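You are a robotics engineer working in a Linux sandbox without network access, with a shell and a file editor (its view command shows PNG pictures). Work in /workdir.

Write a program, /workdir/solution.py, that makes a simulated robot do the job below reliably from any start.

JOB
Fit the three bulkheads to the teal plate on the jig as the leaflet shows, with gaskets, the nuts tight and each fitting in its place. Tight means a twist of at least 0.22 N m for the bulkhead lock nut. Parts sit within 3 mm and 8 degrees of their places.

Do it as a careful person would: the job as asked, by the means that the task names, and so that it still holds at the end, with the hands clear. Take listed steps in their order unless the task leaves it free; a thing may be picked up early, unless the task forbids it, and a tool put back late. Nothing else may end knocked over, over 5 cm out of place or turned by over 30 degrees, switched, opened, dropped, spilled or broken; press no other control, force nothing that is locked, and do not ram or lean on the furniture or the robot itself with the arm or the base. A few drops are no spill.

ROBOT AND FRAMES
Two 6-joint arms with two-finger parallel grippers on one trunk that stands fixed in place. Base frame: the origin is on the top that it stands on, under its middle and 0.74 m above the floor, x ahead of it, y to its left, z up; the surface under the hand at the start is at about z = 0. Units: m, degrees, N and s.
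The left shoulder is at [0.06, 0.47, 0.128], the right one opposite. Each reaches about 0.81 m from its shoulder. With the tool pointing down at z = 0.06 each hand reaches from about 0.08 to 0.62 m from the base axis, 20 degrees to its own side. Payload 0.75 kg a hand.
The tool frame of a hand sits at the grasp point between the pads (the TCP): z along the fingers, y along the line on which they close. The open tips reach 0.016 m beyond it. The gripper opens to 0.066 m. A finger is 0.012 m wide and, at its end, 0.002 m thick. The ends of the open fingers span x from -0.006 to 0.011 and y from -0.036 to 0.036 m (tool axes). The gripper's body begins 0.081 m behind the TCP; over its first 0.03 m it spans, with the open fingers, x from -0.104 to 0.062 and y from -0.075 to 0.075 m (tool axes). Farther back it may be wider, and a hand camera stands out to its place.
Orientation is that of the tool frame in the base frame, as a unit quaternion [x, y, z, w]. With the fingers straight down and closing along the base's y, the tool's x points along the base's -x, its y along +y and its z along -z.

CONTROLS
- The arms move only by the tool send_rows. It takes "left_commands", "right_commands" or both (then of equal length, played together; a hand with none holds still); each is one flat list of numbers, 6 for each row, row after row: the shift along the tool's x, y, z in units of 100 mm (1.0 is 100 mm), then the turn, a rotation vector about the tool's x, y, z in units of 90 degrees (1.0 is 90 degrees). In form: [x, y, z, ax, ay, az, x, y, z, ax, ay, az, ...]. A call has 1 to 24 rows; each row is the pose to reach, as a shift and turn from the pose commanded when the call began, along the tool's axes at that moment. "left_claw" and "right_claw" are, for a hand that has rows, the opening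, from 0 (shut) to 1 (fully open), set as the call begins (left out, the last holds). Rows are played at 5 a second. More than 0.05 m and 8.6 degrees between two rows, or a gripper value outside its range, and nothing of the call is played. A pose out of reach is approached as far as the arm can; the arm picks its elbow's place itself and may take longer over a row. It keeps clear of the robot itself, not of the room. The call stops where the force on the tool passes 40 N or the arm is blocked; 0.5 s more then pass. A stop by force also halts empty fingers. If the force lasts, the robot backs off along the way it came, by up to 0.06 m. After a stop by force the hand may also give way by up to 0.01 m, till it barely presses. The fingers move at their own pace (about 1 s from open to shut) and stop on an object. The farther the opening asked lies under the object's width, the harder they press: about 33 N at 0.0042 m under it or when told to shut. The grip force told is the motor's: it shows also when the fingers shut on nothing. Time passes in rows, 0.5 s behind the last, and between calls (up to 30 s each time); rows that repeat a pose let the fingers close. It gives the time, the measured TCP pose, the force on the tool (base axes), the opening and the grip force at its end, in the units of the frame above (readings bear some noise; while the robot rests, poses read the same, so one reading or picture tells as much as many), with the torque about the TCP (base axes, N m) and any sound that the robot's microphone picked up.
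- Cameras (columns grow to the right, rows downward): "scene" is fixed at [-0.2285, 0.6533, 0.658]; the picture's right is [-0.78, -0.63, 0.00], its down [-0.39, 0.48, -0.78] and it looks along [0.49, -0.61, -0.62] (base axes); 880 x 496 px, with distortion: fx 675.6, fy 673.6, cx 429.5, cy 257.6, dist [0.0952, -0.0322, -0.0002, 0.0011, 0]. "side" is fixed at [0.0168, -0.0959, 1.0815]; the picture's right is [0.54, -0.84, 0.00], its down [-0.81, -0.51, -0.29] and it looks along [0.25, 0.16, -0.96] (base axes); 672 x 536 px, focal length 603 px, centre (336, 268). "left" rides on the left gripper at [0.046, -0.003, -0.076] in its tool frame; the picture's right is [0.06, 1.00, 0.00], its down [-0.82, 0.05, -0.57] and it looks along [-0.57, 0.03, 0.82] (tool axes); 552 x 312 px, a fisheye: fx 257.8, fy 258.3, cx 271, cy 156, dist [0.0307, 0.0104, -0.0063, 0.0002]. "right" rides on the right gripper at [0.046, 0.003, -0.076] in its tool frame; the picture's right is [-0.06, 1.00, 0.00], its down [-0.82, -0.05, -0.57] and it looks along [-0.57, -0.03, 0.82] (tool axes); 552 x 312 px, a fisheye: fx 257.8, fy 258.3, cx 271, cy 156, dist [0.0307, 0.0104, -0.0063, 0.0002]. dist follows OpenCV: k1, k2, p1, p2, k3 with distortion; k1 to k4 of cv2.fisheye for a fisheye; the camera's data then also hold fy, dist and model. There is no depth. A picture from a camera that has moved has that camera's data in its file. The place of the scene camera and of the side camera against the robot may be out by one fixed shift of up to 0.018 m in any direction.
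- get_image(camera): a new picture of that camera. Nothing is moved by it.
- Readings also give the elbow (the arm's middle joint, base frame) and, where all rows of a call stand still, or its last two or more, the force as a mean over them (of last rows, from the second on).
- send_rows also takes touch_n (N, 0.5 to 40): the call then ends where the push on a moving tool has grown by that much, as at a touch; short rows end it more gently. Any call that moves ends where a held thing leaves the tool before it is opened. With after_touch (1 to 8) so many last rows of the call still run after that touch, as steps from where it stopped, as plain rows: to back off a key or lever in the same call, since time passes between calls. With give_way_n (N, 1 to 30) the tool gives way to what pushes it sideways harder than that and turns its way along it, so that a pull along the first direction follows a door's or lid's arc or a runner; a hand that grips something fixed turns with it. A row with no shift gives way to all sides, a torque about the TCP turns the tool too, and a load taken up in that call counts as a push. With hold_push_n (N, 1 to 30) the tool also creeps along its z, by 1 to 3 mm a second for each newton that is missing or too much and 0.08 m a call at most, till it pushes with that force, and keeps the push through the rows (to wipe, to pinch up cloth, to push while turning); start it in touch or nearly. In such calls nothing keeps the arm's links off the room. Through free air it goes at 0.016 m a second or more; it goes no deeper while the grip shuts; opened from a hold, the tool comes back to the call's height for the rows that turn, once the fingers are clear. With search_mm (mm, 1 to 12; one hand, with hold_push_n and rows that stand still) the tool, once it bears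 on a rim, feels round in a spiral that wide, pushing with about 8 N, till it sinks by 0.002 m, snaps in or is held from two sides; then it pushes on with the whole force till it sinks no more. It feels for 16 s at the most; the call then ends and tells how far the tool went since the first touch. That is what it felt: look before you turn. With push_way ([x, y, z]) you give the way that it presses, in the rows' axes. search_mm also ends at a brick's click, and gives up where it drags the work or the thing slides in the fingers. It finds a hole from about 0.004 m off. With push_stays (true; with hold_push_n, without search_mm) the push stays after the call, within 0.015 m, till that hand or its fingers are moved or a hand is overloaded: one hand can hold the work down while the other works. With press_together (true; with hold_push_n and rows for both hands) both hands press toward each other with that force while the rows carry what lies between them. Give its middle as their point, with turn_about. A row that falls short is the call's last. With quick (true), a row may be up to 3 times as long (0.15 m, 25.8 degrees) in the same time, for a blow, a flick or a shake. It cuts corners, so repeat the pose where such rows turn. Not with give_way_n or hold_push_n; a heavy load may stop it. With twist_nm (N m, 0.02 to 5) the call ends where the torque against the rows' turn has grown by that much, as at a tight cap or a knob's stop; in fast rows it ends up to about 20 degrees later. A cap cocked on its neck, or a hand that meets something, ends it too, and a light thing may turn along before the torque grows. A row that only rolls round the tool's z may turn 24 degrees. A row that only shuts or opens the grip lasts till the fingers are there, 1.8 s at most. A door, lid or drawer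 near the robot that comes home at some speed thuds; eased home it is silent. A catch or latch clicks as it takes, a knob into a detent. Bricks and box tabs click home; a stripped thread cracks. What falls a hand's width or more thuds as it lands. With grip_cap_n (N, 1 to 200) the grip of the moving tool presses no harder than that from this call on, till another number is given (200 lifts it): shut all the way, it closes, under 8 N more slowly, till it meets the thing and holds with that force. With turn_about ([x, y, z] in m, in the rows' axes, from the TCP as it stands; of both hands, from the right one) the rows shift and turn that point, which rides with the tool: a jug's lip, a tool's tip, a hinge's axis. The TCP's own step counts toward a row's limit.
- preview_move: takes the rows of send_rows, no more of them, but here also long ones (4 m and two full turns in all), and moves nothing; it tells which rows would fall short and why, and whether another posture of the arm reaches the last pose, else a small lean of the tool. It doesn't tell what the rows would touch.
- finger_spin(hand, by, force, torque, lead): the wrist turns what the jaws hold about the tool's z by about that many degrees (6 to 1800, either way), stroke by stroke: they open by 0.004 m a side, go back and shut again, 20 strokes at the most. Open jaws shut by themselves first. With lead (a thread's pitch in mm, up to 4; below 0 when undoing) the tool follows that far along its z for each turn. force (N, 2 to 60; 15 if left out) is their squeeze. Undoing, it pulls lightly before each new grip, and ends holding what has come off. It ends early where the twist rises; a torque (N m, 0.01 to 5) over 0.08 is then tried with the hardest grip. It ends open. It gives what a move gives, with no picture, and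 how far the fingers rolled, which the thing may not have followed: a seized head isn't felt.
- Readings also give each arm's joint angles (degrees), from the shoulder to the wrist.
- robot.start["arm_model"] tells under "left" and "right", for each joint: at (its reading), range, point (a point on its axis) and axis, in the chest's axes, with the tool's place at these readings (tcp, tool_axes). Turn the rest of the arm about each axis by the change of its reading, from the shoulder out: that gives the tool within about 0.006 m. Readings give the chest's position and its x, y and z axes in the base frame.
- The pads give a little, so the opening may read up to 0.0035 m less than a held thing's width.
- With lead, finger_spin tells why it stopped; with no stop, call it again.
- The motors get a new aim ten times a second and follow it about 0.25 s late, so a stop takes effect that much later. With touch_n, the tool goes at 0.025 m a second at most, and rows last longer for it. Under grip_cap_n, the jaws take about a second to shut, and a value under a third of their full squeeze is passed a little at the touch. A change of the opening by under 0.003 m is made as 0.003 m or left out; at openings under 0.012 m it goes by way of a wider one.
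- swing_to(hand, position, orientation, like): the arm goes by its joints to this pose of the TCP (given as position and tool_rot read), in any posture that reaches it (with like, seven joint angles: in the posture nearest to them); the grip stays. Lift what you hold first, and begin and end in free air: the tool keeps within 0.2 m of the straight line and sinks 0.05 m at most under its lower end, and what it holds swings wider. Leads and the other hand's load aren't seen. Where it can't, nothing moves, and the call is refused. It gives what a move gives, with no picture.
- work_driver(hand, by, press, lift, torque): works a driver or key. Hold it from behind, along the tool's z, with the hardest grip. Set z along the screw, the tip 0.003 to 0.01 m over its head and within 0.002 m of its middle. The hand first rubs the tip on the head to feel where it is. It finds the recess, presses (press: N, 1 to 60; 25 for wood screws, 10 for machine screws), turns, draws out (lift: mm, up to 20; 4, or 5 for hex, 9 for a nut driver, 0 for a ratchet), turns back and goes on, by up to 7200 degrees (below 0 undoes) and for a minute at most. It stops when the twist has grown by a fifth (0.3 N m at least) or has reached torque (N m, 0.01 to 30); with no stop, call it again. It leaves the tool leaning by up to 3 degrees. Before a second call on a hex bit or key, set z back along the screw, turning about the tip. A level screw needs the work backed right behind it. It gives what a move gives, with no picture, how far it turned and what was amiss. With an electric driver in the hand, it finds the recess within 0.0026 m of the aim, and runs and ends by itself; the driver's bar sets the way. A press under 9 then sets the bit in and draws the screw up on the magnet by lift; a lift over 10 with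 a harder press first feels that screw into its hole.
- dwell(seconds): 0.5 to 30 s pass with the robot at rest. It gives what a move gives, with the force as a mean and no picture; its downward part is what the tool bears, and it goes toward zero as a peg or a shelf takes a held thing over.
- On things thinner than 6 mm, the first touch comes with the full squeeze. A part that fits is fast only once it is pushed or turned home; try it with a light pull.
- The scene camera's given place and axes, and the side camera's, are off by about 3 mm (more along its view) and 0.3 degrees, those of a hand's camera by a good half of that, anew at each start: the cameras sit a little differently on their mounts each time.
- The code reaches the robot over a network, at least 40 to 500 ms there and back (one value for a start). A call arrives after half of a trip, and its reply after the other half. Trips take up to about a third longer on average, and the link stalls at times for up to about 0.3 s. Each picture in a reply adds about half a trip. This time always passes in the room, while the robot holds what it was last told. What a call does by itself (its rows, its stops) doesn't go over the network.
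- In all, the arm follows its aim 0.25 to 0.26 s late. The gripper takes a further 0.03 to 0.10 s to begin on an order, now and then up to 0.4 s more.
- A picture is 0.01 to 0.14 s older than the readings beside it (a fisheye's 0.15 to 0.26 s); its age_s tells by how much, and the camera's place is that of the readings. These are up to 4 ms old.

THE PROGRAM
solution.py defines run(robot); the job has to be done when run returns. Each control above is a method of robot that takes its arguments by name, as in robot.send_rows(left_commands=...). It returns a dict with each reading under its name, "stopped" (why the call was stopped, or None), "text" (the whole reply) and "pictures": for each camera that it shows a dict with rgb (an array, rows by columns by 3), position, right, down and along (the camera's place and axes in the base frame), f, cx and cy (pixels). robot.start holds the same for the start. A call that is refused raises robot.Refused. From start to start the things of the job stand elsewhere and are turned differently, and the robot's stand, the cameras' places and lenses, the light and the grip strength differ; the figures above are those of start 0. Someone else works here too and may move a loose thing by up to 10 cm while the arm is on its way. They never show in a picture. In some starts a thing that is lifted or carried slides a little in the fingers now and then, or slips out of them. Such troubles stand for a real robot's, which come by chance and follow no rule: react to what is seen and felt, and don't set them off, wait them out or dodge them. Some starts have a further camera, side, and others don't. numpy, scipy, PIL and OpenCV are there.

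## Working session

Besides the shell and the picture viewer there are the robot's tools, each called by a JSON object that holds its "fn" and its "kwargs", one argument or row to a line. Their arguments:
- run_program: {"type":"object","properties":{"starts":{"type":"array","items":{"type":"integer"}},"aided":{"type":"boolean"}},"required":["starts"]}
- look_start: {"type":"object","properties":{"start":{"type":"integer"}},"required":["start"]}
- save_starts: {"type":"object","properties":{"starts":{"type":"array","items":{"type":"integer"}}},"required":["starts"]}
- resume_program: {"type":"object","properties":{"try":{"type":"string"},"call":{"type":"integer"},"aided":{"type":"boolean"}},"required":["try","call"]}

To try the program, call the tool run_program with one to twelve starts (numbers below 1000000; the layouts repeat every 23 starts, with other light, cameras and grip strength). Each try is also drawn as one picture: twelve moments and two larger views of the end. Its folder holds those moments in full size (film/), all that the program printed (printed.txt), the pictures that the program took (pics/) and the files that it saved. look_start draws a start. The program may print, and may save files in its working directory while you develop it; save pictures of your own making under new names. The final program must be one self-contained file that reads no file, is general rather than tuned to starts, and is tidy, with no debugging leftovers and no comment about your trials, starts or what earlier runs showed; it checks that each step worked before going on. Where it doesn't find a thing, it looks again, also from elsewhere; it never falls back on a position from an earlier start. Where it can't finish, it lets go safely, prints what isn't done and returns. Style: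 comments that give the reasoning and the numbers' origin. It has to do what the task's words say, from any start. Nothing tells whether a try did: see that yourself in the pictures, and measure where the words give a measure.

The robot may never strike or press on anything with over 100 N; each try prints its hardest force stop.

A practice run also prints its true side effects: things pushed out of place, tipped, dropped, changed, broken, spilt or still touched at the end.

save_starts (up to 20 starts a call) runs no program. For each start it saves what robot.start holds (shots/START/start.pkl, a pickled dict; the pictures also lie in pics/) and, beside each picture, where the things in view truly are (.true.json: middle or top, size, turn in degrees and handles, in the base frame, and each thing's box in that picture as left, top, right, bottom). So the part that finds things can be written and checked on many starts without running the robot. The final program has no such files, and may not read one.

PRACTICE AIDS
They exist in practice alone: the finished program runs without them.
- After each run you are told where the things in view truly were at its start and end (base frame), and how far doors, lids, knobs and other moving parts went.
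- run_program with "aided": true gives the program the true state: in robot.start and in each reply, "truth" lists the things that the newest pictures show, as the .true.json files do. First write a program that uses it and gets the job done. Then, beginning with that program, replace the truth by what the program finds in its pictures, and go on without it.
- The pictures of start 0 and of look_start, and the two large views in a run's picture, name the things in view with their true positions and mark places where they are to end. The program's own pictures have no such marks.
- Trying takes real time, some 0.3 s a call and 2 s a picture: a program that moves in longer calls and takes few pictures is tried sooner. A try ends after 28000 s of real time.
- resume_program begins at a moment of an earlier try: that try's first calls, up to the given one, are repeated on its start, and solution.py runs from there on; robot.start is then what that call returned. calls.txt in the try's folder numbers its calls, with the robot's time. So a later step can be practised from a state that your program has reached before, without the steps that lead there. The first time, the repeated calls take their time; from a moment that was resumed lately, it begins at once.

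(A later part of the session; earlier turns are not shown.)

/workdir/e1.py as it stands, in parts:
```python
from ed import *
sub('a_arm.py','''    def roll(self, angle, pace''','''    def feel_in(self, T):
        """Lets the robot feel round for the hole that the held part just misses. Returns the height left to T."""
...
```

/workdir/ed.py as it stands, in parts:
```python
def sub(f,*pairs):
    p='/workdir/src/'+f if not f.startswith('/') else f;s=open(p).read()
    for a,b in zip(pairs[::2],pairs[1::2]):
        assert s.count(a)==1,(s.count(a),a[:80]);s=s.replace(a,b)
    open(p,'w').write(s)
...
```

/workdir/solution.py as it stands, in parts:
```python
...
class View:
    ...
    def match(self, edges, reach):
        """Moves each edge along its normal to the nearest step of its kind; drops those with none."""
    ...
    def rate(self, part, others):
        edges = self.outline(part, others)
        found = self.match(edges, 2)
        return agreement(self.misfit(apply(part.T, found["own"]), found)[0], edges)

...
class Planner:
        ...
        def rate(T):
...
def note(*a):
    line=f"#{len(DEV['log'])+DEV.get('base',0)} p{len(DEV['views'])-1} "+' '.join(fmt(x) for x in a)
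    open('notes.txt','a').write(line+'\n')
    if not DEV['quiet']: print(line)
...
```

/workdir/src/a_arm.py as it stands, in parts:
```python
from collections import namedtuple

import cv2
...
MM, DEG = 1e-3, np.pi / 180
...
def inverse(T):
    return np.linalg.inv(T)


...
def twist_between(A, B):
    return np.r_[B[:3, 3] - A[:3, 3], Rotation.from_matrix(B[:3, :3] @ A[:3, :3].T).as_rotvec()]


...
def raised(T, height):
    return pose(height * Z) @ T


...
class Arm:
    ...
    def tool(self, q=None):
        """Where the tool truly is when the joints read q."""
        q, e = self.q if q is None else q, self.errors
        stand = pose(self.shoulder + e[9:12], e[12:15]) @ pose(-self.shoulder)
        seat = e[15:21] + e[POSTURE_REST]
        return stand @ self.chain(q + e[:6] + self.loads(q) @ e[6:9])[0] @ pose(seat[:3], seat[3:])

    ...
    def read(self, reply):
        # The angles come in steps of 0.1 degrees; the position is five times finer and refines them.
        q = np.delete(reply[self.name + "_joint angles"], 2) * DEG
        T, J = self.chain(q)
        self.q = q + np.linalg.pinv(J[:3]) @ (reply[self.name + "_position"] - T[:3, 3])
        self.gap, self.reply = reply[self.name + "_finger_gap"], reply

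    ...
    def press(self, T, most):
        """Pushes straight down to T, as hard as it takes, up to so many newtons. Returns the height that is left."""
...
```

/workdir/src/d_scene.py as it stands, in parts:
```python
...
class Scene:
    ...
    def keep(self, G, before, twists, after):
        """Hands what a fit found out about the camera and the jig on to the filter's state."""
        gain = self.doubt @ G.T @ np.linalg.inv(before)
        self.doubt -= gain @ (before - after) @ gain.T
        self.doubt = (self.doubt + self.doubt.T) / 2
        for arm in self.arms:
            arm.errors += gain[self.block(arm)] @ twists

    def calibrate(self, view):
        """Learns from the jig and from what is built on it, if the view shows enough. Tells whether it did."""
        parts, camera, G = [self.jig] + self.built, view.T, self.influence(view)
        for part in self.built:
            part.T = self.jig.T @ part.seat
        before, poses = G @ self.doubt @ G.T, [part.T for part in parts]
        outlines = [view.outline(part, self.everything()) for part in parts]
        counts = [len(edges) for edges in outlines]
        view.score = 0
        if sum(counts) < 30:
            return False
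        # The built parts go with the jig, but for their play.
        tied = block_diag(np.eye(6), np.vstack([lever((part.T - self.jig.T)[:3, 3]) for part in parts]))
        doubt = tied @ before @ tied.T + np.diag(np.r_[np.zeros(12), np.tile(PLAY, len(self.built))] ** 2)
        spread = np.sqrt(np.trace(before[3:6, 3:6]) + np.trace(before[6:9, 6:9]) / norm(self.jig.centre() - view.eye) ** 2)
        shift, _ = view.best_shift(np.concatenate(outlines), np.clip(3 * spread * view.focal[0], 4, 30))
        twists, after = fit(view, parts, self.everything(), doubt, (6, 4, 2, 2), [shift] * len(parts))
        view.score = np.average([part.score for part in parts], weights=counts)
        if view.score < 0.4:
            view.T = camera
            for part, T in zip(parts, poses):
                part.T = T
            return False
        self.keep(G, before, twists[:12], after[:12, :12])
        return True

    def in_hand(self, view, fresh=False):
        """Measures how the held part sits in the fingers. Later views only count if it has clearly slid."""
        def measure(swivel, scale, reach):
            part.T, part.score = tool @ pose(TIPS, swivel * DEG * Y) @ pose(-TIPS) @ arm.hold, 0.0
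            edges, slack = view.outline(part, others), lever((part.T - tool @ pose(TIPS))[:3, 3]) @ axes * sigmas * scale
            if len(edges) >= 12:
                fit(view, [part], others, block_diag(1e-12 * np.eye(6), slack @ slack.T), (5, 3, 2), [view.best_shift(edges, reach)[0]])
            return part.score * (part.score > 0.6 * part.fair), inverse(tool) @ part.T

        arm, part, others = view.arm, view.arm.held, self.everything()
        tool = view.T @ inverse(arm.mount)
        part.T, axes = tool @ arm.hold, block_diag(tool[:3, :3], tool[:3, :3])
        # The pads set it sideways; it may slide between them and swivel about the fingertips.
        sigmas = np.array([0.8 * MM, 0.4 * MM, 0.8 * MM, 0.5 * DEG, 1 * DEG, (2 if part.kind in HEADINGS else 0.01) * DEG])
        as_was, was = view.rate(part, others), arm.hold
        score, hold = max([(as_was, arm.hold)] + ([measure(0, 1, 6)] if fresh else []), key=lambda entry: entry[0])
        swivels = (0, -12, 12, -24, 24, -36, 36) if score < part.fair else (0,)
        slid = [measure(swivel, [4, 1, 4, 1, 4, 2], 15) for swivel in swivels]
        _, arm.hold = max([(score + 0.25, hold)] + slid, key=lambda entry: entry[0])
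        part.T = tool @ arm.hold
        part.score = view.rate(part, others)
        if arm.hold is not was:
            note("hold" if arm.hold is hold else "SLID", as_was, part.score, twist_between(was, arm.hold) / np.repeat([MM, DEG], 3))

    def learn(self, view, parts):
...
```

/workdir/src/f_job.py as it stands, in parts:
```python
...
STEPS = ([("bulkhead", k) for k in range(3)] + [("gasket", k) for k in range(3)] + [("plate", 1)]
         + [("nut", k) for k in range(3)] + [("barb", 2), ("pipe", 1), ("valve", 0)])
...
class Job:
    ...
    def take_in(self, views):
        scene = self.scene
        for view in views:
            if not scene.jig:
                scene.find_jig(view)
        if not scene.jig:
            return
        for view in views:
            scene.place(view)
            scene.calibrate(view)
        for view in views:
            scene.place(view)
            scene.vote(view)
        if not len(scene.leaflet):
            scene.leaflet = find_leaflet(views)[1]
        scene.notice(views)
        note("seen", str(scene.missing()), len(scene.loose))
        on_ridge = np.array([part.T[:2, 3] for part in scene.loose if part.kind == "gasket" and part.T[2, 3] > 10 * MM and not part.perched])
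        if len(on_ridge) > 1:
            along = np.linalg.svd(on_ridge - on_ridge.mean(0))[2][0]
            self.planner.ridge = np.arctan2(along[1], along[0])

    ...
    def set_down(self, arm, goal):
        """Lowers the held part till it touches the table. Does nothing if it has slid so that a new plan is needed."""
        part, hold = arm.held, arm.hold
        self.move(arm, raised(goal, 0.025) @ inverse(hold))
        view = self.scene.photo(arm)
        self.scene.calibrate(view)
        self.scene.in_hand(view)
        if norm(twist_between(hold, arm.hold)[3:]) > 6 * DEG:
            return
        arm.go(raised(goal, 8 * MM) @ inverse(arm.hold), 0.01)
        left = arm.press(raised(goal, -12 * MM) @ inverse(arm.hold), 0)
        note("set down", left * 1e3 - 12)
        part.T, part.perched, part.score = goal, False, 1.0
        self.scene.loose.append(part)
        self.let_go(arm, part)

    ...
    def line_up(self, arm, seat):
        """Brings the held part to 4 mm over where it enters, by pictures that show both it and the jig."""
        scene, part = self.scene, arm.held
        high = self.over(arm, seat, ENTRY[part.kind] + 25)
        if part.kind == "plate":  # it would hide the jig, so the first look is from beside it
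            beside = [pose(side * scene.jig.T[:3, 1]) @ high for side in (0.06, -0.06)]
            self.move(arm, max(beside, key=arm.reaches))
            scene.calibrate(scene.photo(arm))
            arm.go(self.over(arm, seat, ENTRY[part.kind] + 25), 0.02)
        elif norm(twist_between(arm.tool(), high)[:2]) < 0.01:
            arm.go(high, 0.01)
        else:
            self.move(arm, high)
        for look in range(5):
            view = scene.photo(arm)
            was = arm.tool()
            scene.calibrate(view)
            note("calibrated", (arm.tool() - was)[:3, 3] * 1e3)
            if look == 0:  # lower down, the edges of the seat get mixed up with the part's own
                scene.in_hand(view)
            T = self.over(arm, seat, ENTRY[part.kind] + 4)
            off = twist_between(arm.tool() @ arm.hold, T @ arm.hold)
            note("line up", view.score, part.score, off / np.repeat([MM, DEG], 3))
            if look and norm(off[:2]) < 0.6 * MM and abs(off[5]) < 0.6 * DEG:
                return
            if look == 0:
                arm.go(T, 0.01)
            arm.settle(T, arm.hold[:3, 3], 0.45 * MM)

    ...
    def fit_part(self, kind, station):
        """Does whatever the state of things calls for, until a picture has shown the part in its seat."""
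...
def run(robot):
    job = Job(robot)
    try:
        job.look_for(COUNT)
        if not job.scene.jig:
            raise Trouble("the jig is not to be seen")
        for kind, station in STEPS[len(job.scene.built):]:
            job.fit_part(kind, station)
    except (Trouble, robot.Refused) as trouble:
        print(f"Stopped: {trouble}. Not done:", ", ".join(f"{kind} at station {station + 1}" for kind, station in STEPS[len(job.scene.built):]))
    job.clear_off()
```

```bash
cd /workdir && cat src/e_plan.py
```

```text
# ---------------------------------------------------------------- how to take and carry things

# How a kind is held: the height of the fingertips over its underside and its width there (mm),
# the turns (degrees) that look the same in its seat, and how far the hand may lean there.
# Nuts are spun and fittings pushed along the fingers, so for them it may not lean.
Handling = namedtuple("Handling", "tips width symmetry leans")
HANDLING = dict(bulkhead=Handling(13, 27.7, 60, (0, 15, 30)), gasket=Handling(0.5, 7.5, 15, (0, 15, 30)),
                plate=Handling(0, 58, 180, (0, 15, 30, 40)), nut=Handling(6.5, 40, 15, (0,)),
                barb=Handling(50, 17.7, 15, (0,)), pipe=Handling(76, 28.5, 15, (0,)), valve=Handling(69, 29, 360, (0,)))
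FOOT = Handling(15, 20, 15, ())  # a toppled fitting may also be moved by its foot
ACROSS = Handling(2, 44, 15, (30, -30, 15, -15, 0, -40))  # and a gasket that leans steeply, by its outside
Plan = namedtuple("Plan", "rating arm grip goal seats")  # the tool in the part's frame, and the part at its goal
WALL = 18 * MM  # from a gasket's middle to the middle of its wall
RAISING = (55, -45, 65, -55, 75)  # leans for standing a part up: the rest of the right angle is the lean of the pick
ROOMY = 12 * MM  # more clearance than this is not worth having


def column(x, y, radius, top):
    """Points on the lid of an upright cylinder."""
    grid = np.mgrid[-radius:radius:0.008, -radius:radius:0.008].reshape(2, -1).T
    return np.insert(grid[norm(grid) < radius] + [x, y], 2, top, 1)


# The trunk's foot and pole, and the arms' feet and waists, as the pictures show them.
ROBOT = np.vstack([column(0, 0, 0.057, 0.04), column(0, 0, 0.04, 0.1), column(-0.02, 0, 0.03, 0.15)]
                  + [column(0.06, y, radius, top) for y in (0.47, -0.47) for radius, top in ((0.1, 0.02), (0.06, 0.15))])


def hand_boxes(gap):
    """Boxes (tool frame; least and greatest x, |y| and z) round the fingers, rail, mount and camera."""
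    pad = gap / 2 / MM
    fingers = [[[-1 - 0.34 * up, pad, -200], [10 + 0.21 * up, pad + 2 + 0.4 * up, 16 - low]]
               for low, up in ((0, 10), (10, 22), (22, 40), (40, 62))]
    return np.array(fingers + [[[-35, 0, -200], [35, 75, -48]], [[-104, 0, -200], [0, 32, -81]], [[0, 0, -200], [62, 24, -60]]]) * MM


def clearance(T, boxes, obstacles):
    """How near the boxes come to an obstacle with the tool at T."""
    near = apply(inverse(T), obstacles[norm(obstacles - apply(T, -0.05 * Z)) < 0.19])
    near[:, 1] = abs(near[:, 1])
    return min(norm(np.maximum(np.maximum(low - near, near - high), 0)).min(initial=1) for low, high in boxes)


def off_the_waist(arm, T):
    """The robot keeps a bar across the fingers about 0.148 m from its waist's axis; so preview_move tells."""
    bar = apply(T, np.linspace([0, -23, -43], [0, 23, -43], 5) * MM) - arm.shoulder * [1, 1, 0] - 41 * MM * Z
    return norm(np.maximum(bar, [-FAR, -FAR, 0])).min() - 0.148


def handling_of(part):
    return ACROSS if part.kind == "gasket" and not upright(part) else HANDLING[part.kind]


def opening(part):
    """11 mm to spare on either side, or half of that where a finger goes inside a gasket."""
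    handling = handling_of(part)
    return min(OPEN, (handling.width + (11 if handling is HANDLING["gasket"] else 22)) * MM)


def grips(part, lean):
    """Tool poses in the part's frame that hold it with the fingers leaning so far from its axis."""
    if part.kind == "plate":
        spins = (0, 180)
    elif part.kind == "valve" and upright(part):  # the fingers keep off the handle
        spins = [side + spin for side in (0, 180) for spin in (0, -15, 15, -30, 30)]
    else:
        spins = range(0, 360, 15)
    # A gasket goes oval between the fingers, so it is taken by its wall, with one finger inside.
    # A nut has to be on the axis that the wrist spins about.
    shifts, heights = dict(gasket=(WALL * Y, -WALL * Y), nut=(TIPS * X,)).get(part.kind, (0,)), [HANDLING[part.kind].tips]
    if not upright(part):  # the fingers cross its axis, nearer to its end, and have to get well past it
        shifts, heights = (6 * MM * Z,), [max(min(heights[0] + 11, part.height / MM - 6), ACROSS.tips)]
        heights += [FOOT.tips] * (part.kind in FITTINGS and abs(lean) >= 90)
    return [pointing_down(height * MM * Z, spin * DEG, lean * DEG) @ pose(shift - TIPS)
            for spin in spins for shift in shifts for height in heights]


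def turned(T, step):
    return [T @ pose(turn=turn * DEG * Z) for turn in range(0, 360, step)]


class Planner:
    """Chooses arms, grips, ways and places that keep the hand clear of everything."""

    def __init__(self, scene):
        self.scene, self.arms = scene, scene.arms
        self.ridge = 0.0  # heading of the ridge that the gaskets lie on
        self.barred = []  # tool poses to which the robot would not go

    def obstacles(self, but=(), rim=20 * MM):
        """Points on all that is known to stand about. The plate's rest is 20 mm high, the other boards 8."""
        parts = [part for part in [self.scene.jig] + self.scene.built + self.scene.loose if part and part not in but]
        boards = [self.scene.boards(rim)] if rim and self.scene.jig else []
        return np.vstack([ROBOT, self.scene.leaflet] + [part.points() for part in parts] + boards)

    @staticmethod
    def rater(arm, gap, obstacles):
        """A function that rates tool poses: by their clearance, less a little for awkward postures."""
        boxes, known = hand_boxes(gap), {}
        body = np.array([[x, y, box_[1, 2]] for box_ in boxes[4:] for x in box_[:, 0] for y in (box_[1, 1], -box_[1, 1])])

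        def rate(T):
            key = (T + 1e-7).round(4).tobytes()
            if key not in known:
                known[key] = -1
                if arm.reaches(T) and arm.reaches(raised(T, 0.045)) and apply(T, body)[:, 2].min() > 10 * MM:
                    q = arm.unchain(T)
                    room = min(clearance(T, boxes, obstacles), off_the_waist(arm, T), ROOMY)
                    awkward = (q[5] / (150 * DEG)) ** 2 + (q[3] / (60 * DEG)) ** 2 + 1.5 * (norm(arm.wrist(q)) / STEADY) ** 20
                    known[key] = room / ROOMY - 0.1 * awkward if room > 2 * MM else -1
            return known[key]
        return rate

    def pickups(self, arm, part, lean):
        """Rated grips by which the arm can take the part where it lies."""
        on_board = part.kind in LEVELS and part.T[2, 3] > 10 * MM and not part.perched
        if part.kind == "gasket" and on_board:
            part.T = pose(part.T[:3, 3], self.ridge * Z)
        rim = None if on_board or part.perched else (20 if part.kind == "bulkhead" else 8) * MM
        rate, rated = self.rater(arm, opening(part), self.obstacles([part], rim)), []
        for grip in grips(part, lean):
            T = part.T @ grip
            across_ridge = part.kind != "gasket" or not on_board or abs(grip[1, 1]) > 0.999
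            barred = any(norm(twist_between(T, other) / np.repeat([20 * MM, 25 * DEG], 3)) < 1 for other in self.barred)
            if abs(T[2, 1]) < np.sin(12 * DEG) and T[2, 2] < -np.cos(47 * DEG) and across_ridge and not barred and rate(T) > -1:
                rated.append((rate(T) - abs(lean) / 50, grip))
        return sorted(rated, key=lambda entry: -entry[0])

    @staticmethod
    def serves(arm, T):
        """Whether the arm is to work on the jig at T: steadily, or for want of a nearer one."""
        return arm.reaches(T) and (norm(arm.wrist(arm.unchain(T))) < STEADY or arm.side * T[1, 3] > 0)

    def to_seat(self, arm, part, grips, seat):
        """The ways to set the part into its seat with these rated grips."""
        low = [self.scene.jig] + [other for other in self.scene.built if other.kind not in FITTINGS]
        rate, goals = self.rater(arm, opening(part), self.obstacles([part] + low, None)), turned(seat, HANDLING[part.kind].symmetry)
        return [Plan(rating + rate(goal @ grip), arm, grip, goal, True) for rating, grip in grips for goal in goals
                if -grip[2, 2] > np.cos((max(HANDLING[part.kind].leans) + 14) * DEG) and rate(goal @ grip) > -1
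                and self.serves(arm, goal @ grip)]

    def spots(self, part):
        """Bare places on the table, the roomy ones between the arms first."""
        seen, _, bare = self.scene.votes
        obstacles = self.obstacles([part])
        blocked = np.vstack([obstacles[obstacles[:, 2] < 0.1], TOP[(bare < 0.3 * seen) | (seen == 0)]])[:, :2]
        spots = np.mgrid[0.06:0.42:0.015, -0.42:0.43:0.015, 0:1].reshape(3, -1).T
        room = cKDTree(blocked).query(spots[:, :2])[0]
        if part.kind == "plate":  # it is put down across the robot, as it lay
            room = np.min([cKDTree(blocked).query(spots[:, :2] + [0, y])[0] for y in np.linspace(-0.1, 0.1, 7)], 0) - 5 * MM
        order = np.argsort(0.15 * abs(spots[:, 1]) - np.minimum(room, 0.06))
        return spots[order][room[order] > 33 * MM]

    def to_spot(self, arm, part, grips, seat=None):
        """The ways to stand the part on the first spot where the hand has room and an arm could take it on to the seat."""
        def takes_on(other, spot):
            handling = HANDLING[part.kind]
            start, end = (pointing_down(at + (handling.tips + 40) * MM * Z, -other.side * 80 * DEG, max(handling.leans) * DEG / 2)
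                          for at in (spot, seat[:3, 3]))
            return other.reaches(raised(start, 0.04)) and self.serves(other, end)

        rate = self.rater(arm, opening(part), self.obstacles([part]))
        for spot in self.spots(part) if grips else ():
            if norm((spot - arm.shoulder)[:2]) < 0.75 and (seat is None or any(takes_on(other, spot) for other in self.arms)):
                goals = turned(pose(spot, 90 * DEG * Z), 180 if part.kind == "plate" else 30)
                plans = [Plan(rating + rate(goal @ grip), arm, grip, goal, False)
                         for rating, grip in grips[:6] for goal in goals if rate(goal @ grip) > 0.3]
                if plans:
                    return plans
        return []

    def to_lie(self, arm, part, grips):
        """The ways to lay a toppled part down again so that the arm has room to stand it up."""
        obstacles = self.obstacles([part])
        rate = self.rater(arm, opening(part), obstacles)
        lying = pose(-np.r_[part.centre()[:2], part.points()[:, 2].min()]) @ part.T
        for spot in self.spots(part)[::7] if grips else ():
            plans = []
            for turn in range(0, 360, 30) if 0.2 < norm((spot - arm.shoulder)[:2]) < 0.5 else ():
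                laid = Part(part.kind, pose(spot, turn * DEG * Z) @ lying)
                ways = [Plan(rating + rate(laid.T @ grip), arm, grip, laid.T, False) for rating, grip in grips if rate(laid.T @ grip) > 0.3]
                if ways and cKDTree(laid.points()[:, :2]).query(obstacles[:, :2])[0].min() > 25 * MM:
                    plans += ways * any(self.to_spot(arm, laid, self.pickups(arm, laid, lean)) for lean in RAISING[:2])
            if plans:
                return plans
        return []

    def for_loose(self, part, seat):
        """The best plan to take a part to its seat; else to hand it over or stand it up on the table; else None."""
        plans = [plan for arm in self.arms for lean in (HANDLING[part.kind].leans if upright(part) else ())
                 for plan in self.to_seat(arm, part, self.pickups(arm, part, lean), seat)]
        leans = (0, 15, -15, 30, -30, -40) if upright(part) else handling_of(part).leans if part.kind == "gasket" else RAISING
        for onward in (seat, None):
            for lean in leans:
                plans = plans or [plan for arm in self.arms for plan in self.to_spot(arm, part, self.pickups(arm, part, lean), onward)]
        for lean in () if upright(part) else (90, -90, 75, -75, 105, -105):
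            plans = plans or [plan for arm in self.arms for plan in self.to_lie(arm, part, self.pickups(arm, part, lean))]
        return max(plans, key=lambda plan: plan.rating, default=None)

    def for_held(self, arm, seat, to_seat=True):
        """The same for a part as it sits in the fingers."""
        part, grips = arm.held, [(0, inverse(arm.hold))]
        plans = to_seat and self.to_seat(arm, part, grips, seat)
        if arm.hold[2, 2] < -np.cos((max(RAISING) + 8) * DEG):
            plans = plans or self.to_spot(arm, part, grips, seat) or self.to_spot(arm, part, grips)
        plans = plans or self.to_lie(arm, part, grips)
        if not plans and part.kind == "plate":  # on a crowded table only its own rest has room for it
            plans = [Plan(0, arm, inverse(arm.hold), part.origin, False)]
        return max(plans, key=lambda plan: plan.rating, default=None)

    def way(self, arm, T):
        """The lowest route to T that keeps the hand and its load clear, or else the clearest."""
        # A tall fitting that stands loose may have been moved by 0.1 m since it was last seen.
        tall = [column(*part.T[:2, 3], 0.1, part.height)[::3] for part in self.scene.loose if part.kind in FITTINGS and upright(part)]
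        boxes, obstacles, rated = hand_boxes(OPEN), np.vstack([self.obstacles()] + tall), []
        load = apply(arm.hold, arm.held.cloud) if arm.held else TIPS[None]
        if arm.held:
            boxes = np.r_[boxes, [[[load[:, 0].min(), 0, -0.2], [load[:, 0].max(), abs(load[:, 1]).max(), load[:, 2].max()]]]]
        for height in np.arange(0.08, 0.32, 0.03):
            for reach in (0.6, 0.42, 0.33):
                route = arm.route(T, height, reach)
                room = min((min(clearance(T, boxes, obstacles), apply(T, load)[:, 2].min()) for T in map(arm.tool, route[1])), default=1)
                if room > 22 * MM:
                    return route
                rated.append((room, route))
        return max(rated, key=lambda entry: entry[0])[1]
```

```bash
cd /workdir && cp -r src src_bak5 && cat ed.py && grep -n "calibrate(\|\.score" src/[a-h]_*.py | grep -n "view.score\|= scene.calibrate\|if scene.calibrate\|if self.scene.calibrate"; grep -n "note(" src/[a-h]_*.py | wc -l; python -c "import pyflakes; print(pyflakes.__version__)"; which pylint flake8 ruff vulture
```

```text
def sub(f,*pairs):
    p='/workdir/src/'+f if not f.startswith('/') else f;s=open(p).read()
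    for a,b in zip(pairs[::2],pairs[1::2]):
        assert s.count(a)==1,(s.count(a),a[:80]);s=s.replace(a,b)
    open(p,'w').write(s)
def between(f,a,b,new):
    p='/workdir/src/'+f;s=open(p).read();i=s.index(a);j=s.index(b,i+1) if b else len(s);open(p,'w').write(s[:i]+new+s[j:])
5:src/d_scene.py:209:        view.score = 0
6:src/d_scene.py:218:        view.score = np.average([part.score for part in parts], weights=counts)
7:src/d_scene.py:219:        if view.score < 0.4:
30:src/f_job.py:234:            note("line up", view.score, part.score, off / np.repeat([MM, DEG], 3))
21Traceback (most recent call last):
  File "<string>", line 1, in <module>
    import pyflakes; print(pyflakes.__version__)
    ^^^^^^^^^^^^^^^
ModuleNotFoundError: No module named 'pyflakes'
which: no pylint in (/usr/local/sbin:/usr/local/bin:/usr/sbin:/usr/bin:/sbin:/bin)
which: no flake8 in (/usr/local/sbin:/usr/local/bin:/usr/sbin:/usr/bin:/sbin:/bin)
which: no ruff in (/usr/local/sbin:/usr/local/bin:/usr/sbin:/usr/bin:/sbin:/bin)
which: no vulture in (/usr/local/sbin:/usr/local/bin:/usr/sbin:/usr/bin:/sbin:/bin)
```

```bash
cd /workdir && cat > e14.py <<'EOF'
from ed import *
sub('a_arm.py','from collections import namedtuple\n','''"""Fits three bulkheads, with gaskets, lock nuts and fittings, to the plate on the jig.

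The parts leave about a millimetre of play, but the hands are truly several millimetres and
degrees from where they are read. So everything is measured with the hand cameras: models of
the parts are laid on the edges in each picture, and every fit also calibrates the arm that took
it. The fixed cameras are too far off to add to that.

The leaflet's order is kept: bulkheads into the pockets, gaskets onto their stubs, the plate,
the nuts, and then the fittings. A part counts as fitted only once it was felt to be home and a
picture shows it there. One that is moved, dropped or toppled is sought and taken up again.
"""
from collections import namedtuple
''')
sub('d_scene.py','''        """Learns from the jig and from what is built on it, if the view shows enough. Tells whether it did."""''',
'''        """Learns from the jig and from what is built on it, if the view shows enough of them."""''',
'''        view.score = 0
        if sum(counts) < 30:
            return False
''','''        if sum(counts) < 30:
            return
''','''        view.score = np.average([part.score for part in parts], weights=counts)
        if view.score < 0.4:
            view.T = camera
            for part, T in zip(parts, poses):
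                part.T = T
            return False
        self.keep(G, before, twists[:12], after[:12, :12])
        return True
''','''        note("jig score", np.average([part.score for part in parts], weights=counts), twists[:3] * 1e3)
        if np.average([part.score for part in parts], weights=counts) >= 0.4:
            self.keep(G, before, twists[:12], after[:12, :12])
        else:
            view.T = camera
            for part, T in zip(parts, poses):
                part.T = T
''','''        as_was, was = view.rate(part, others), arm.hold
''','''        as_was = view.rate(part, others)
''','''        _, arm.hold = max([(score + 0.25, hold)] + slid, key=lambda entry: entry[0])
        part.T = tool @ arm.hold
        part.score = view.rate(part, others)
        if arm.hold is not was:
            note("hold" if arm.hold is hold else "SLID", as_was, part.score, twist_between(was, arm.hold) / np.repeat([MM, DEG], 3))
''','''        score, best = max([(score + 0.25, hold)] + slid, key=lambda entry: entry[0])
        note("hold" if best is hold else "SLID", as_was, score, twist_between(arm.hold, best) / np.repeat([MM, DEG], 3))
        arm.hold, part.T = best, tool @ best
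''')
sub('f_job.py','''            was = arm.tool()
            scene.calibrate(view)
            note("calibrated", (arm.tool() - was)[:3, 3] * 1e3)
''','''            scene.calibrate(view)
''','note("line up", view.score, part.score, off','note("line up", off',
'''        left = arm.press(raised(goal, -12 * MM) @ inverse(arm.hold), 0)
        note("set down", left * 1e3 - 12)
''','''        arm.press(raised(goal, -12 * MM) @ inverse(arm.hold), 0)
        note("set down", (arm.tool() @ arm.hold - goal)[2, 3] * 1e3)
''','''        for kind, station in STEPS[len(job.scene.built):]:
            job.fit_part(kind, station)
''','''        for kind, station in STEPS:
            job.fit_part(kind, station)
        print("All parts are fitted.")
''','''        print(f"Stopped: {trouble}. Not done:", ", ".join(f"{kind} at station {station + 1}" for kind, station in STEPS[len(job.scene.built):]))
''','''        undone = [f"{kind} at station {station + 1}" for kind, station in STEPS[len(job.scene.built):]]
        print(f"Stopped: {trouble}. Not done: {', '.join(undone)}.")
''')
EOF
python e14.py
cat > fin.py <<'EOF'
# builds the tidy final solution.py
import glob,re,ast,collections
code=''.join(open(f).read() for f in sorted(glob.glob('src/[a-h]_*.py')))
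code=''.join(l for l in code.splitlines(True) if not re.match(r'\s*note\(',l))
assert 'note(' not in code
tree=ast.parse(code)
open('solution.py','w').write(code);open('final.py','w').write(code)
# crude lint: unused locals, globals, methods
loads=collections.Counter(n.id for n in ast.walk(tree) if isinstance(n,ast.Name) and isinstance(n.ctx,ast.Load))
attrs=collections.Counter(n.attr for n in ast.walk(tree) if isinstance(n,ast.Attribute) and isinstance(n.ctx,ast.Load))
for n in ast.walk(tree):
    if isinstance(n,(ast.FunctionDef,ast.ClassDef)) and not loads[n.name] and not attrs[n.name] and not n.name.startswith('__') and n.name!='run': print('unused def',n.name)
    if isinstance(n,ast.Attribute) and isinstance(n.ctx,ast.Store) and not attrs[n.attr]: print('unused attr',n.attr)
    if isinstance(n,ast.FunctionDef):
        L={m.id for m in ast.walk(n) if isinstance(m,ast.Name) and isinstance(m.ctx,ast.Load)}
        for m in ast.walk(n):
            if isinstance(m,ast.Name) and isinstance(m.ctx,ast.Store) and m.id not in L and m.id!='_': print('unused local',n.name,m.id)
        for a in n.args.args:
            if a.arg not in L and a.arg!='self': print('unused arg',n.name,a.arg)
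for n in tree.body:
    if isinstance(n,ast.Assign):
        for m in ast.walk(n):
            if isinstance(m,ast.Name) and isinstance(m.ctx,ast.Store) and not loads[m.id]: print('unused global',m.id)
import builtins
stores={n.id for n in ast.walk(tree) if isinstance(n,ast.Name) and isinstance(n.ctx,ast.Store)}|{n.name for n in ast.walk(tree) if isinstance(n,(ast.FunctionDef,ast.ClassDef,ast.ExceptHandler))}|{n.arg for n in ast.walk(tree) if isinstance(n,ast.arg)}|{(n.asname or n.name) for n in ast.walk(tree) if isinstance(n,ast.alias)}|set(dir(builtins))
print('undefined',set(loads)-stores,'lines',code.count('\n'),'longest',max(map(len,code.splitlines())))
EOF
python fin.py; python -c "import solution"; ls runs | tail -5; ls runs/036*start18 | head -20; head -5 runs/036*start18/calls.txt; ls runs/036*start18/pics | head -4; du -sh runs; df -h . | tail -1
```

```text
unused arg uprights eye
undefined set() lines 1872 longest 141
036_start7
036_start8
036_start9
037_start18
038_start18
calls.txt
ck137.pkl
ck43.pkl
ck69.pkl
ck924.pkl
ck98.pkl
film
film.png
log.pkl
notes.txt
pics
printed.txt
solution.py
1 1.1 s swing_to
2 4.8 s send_rows
3 5.7 s swing_to
4 9.8 s send_rows
5 10.0 s get_image
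000_left.json
000_left.png
000_right.json
000_right.png
5.0G	runs
/dev/vda        252G  6.9G   75G   9% /
```

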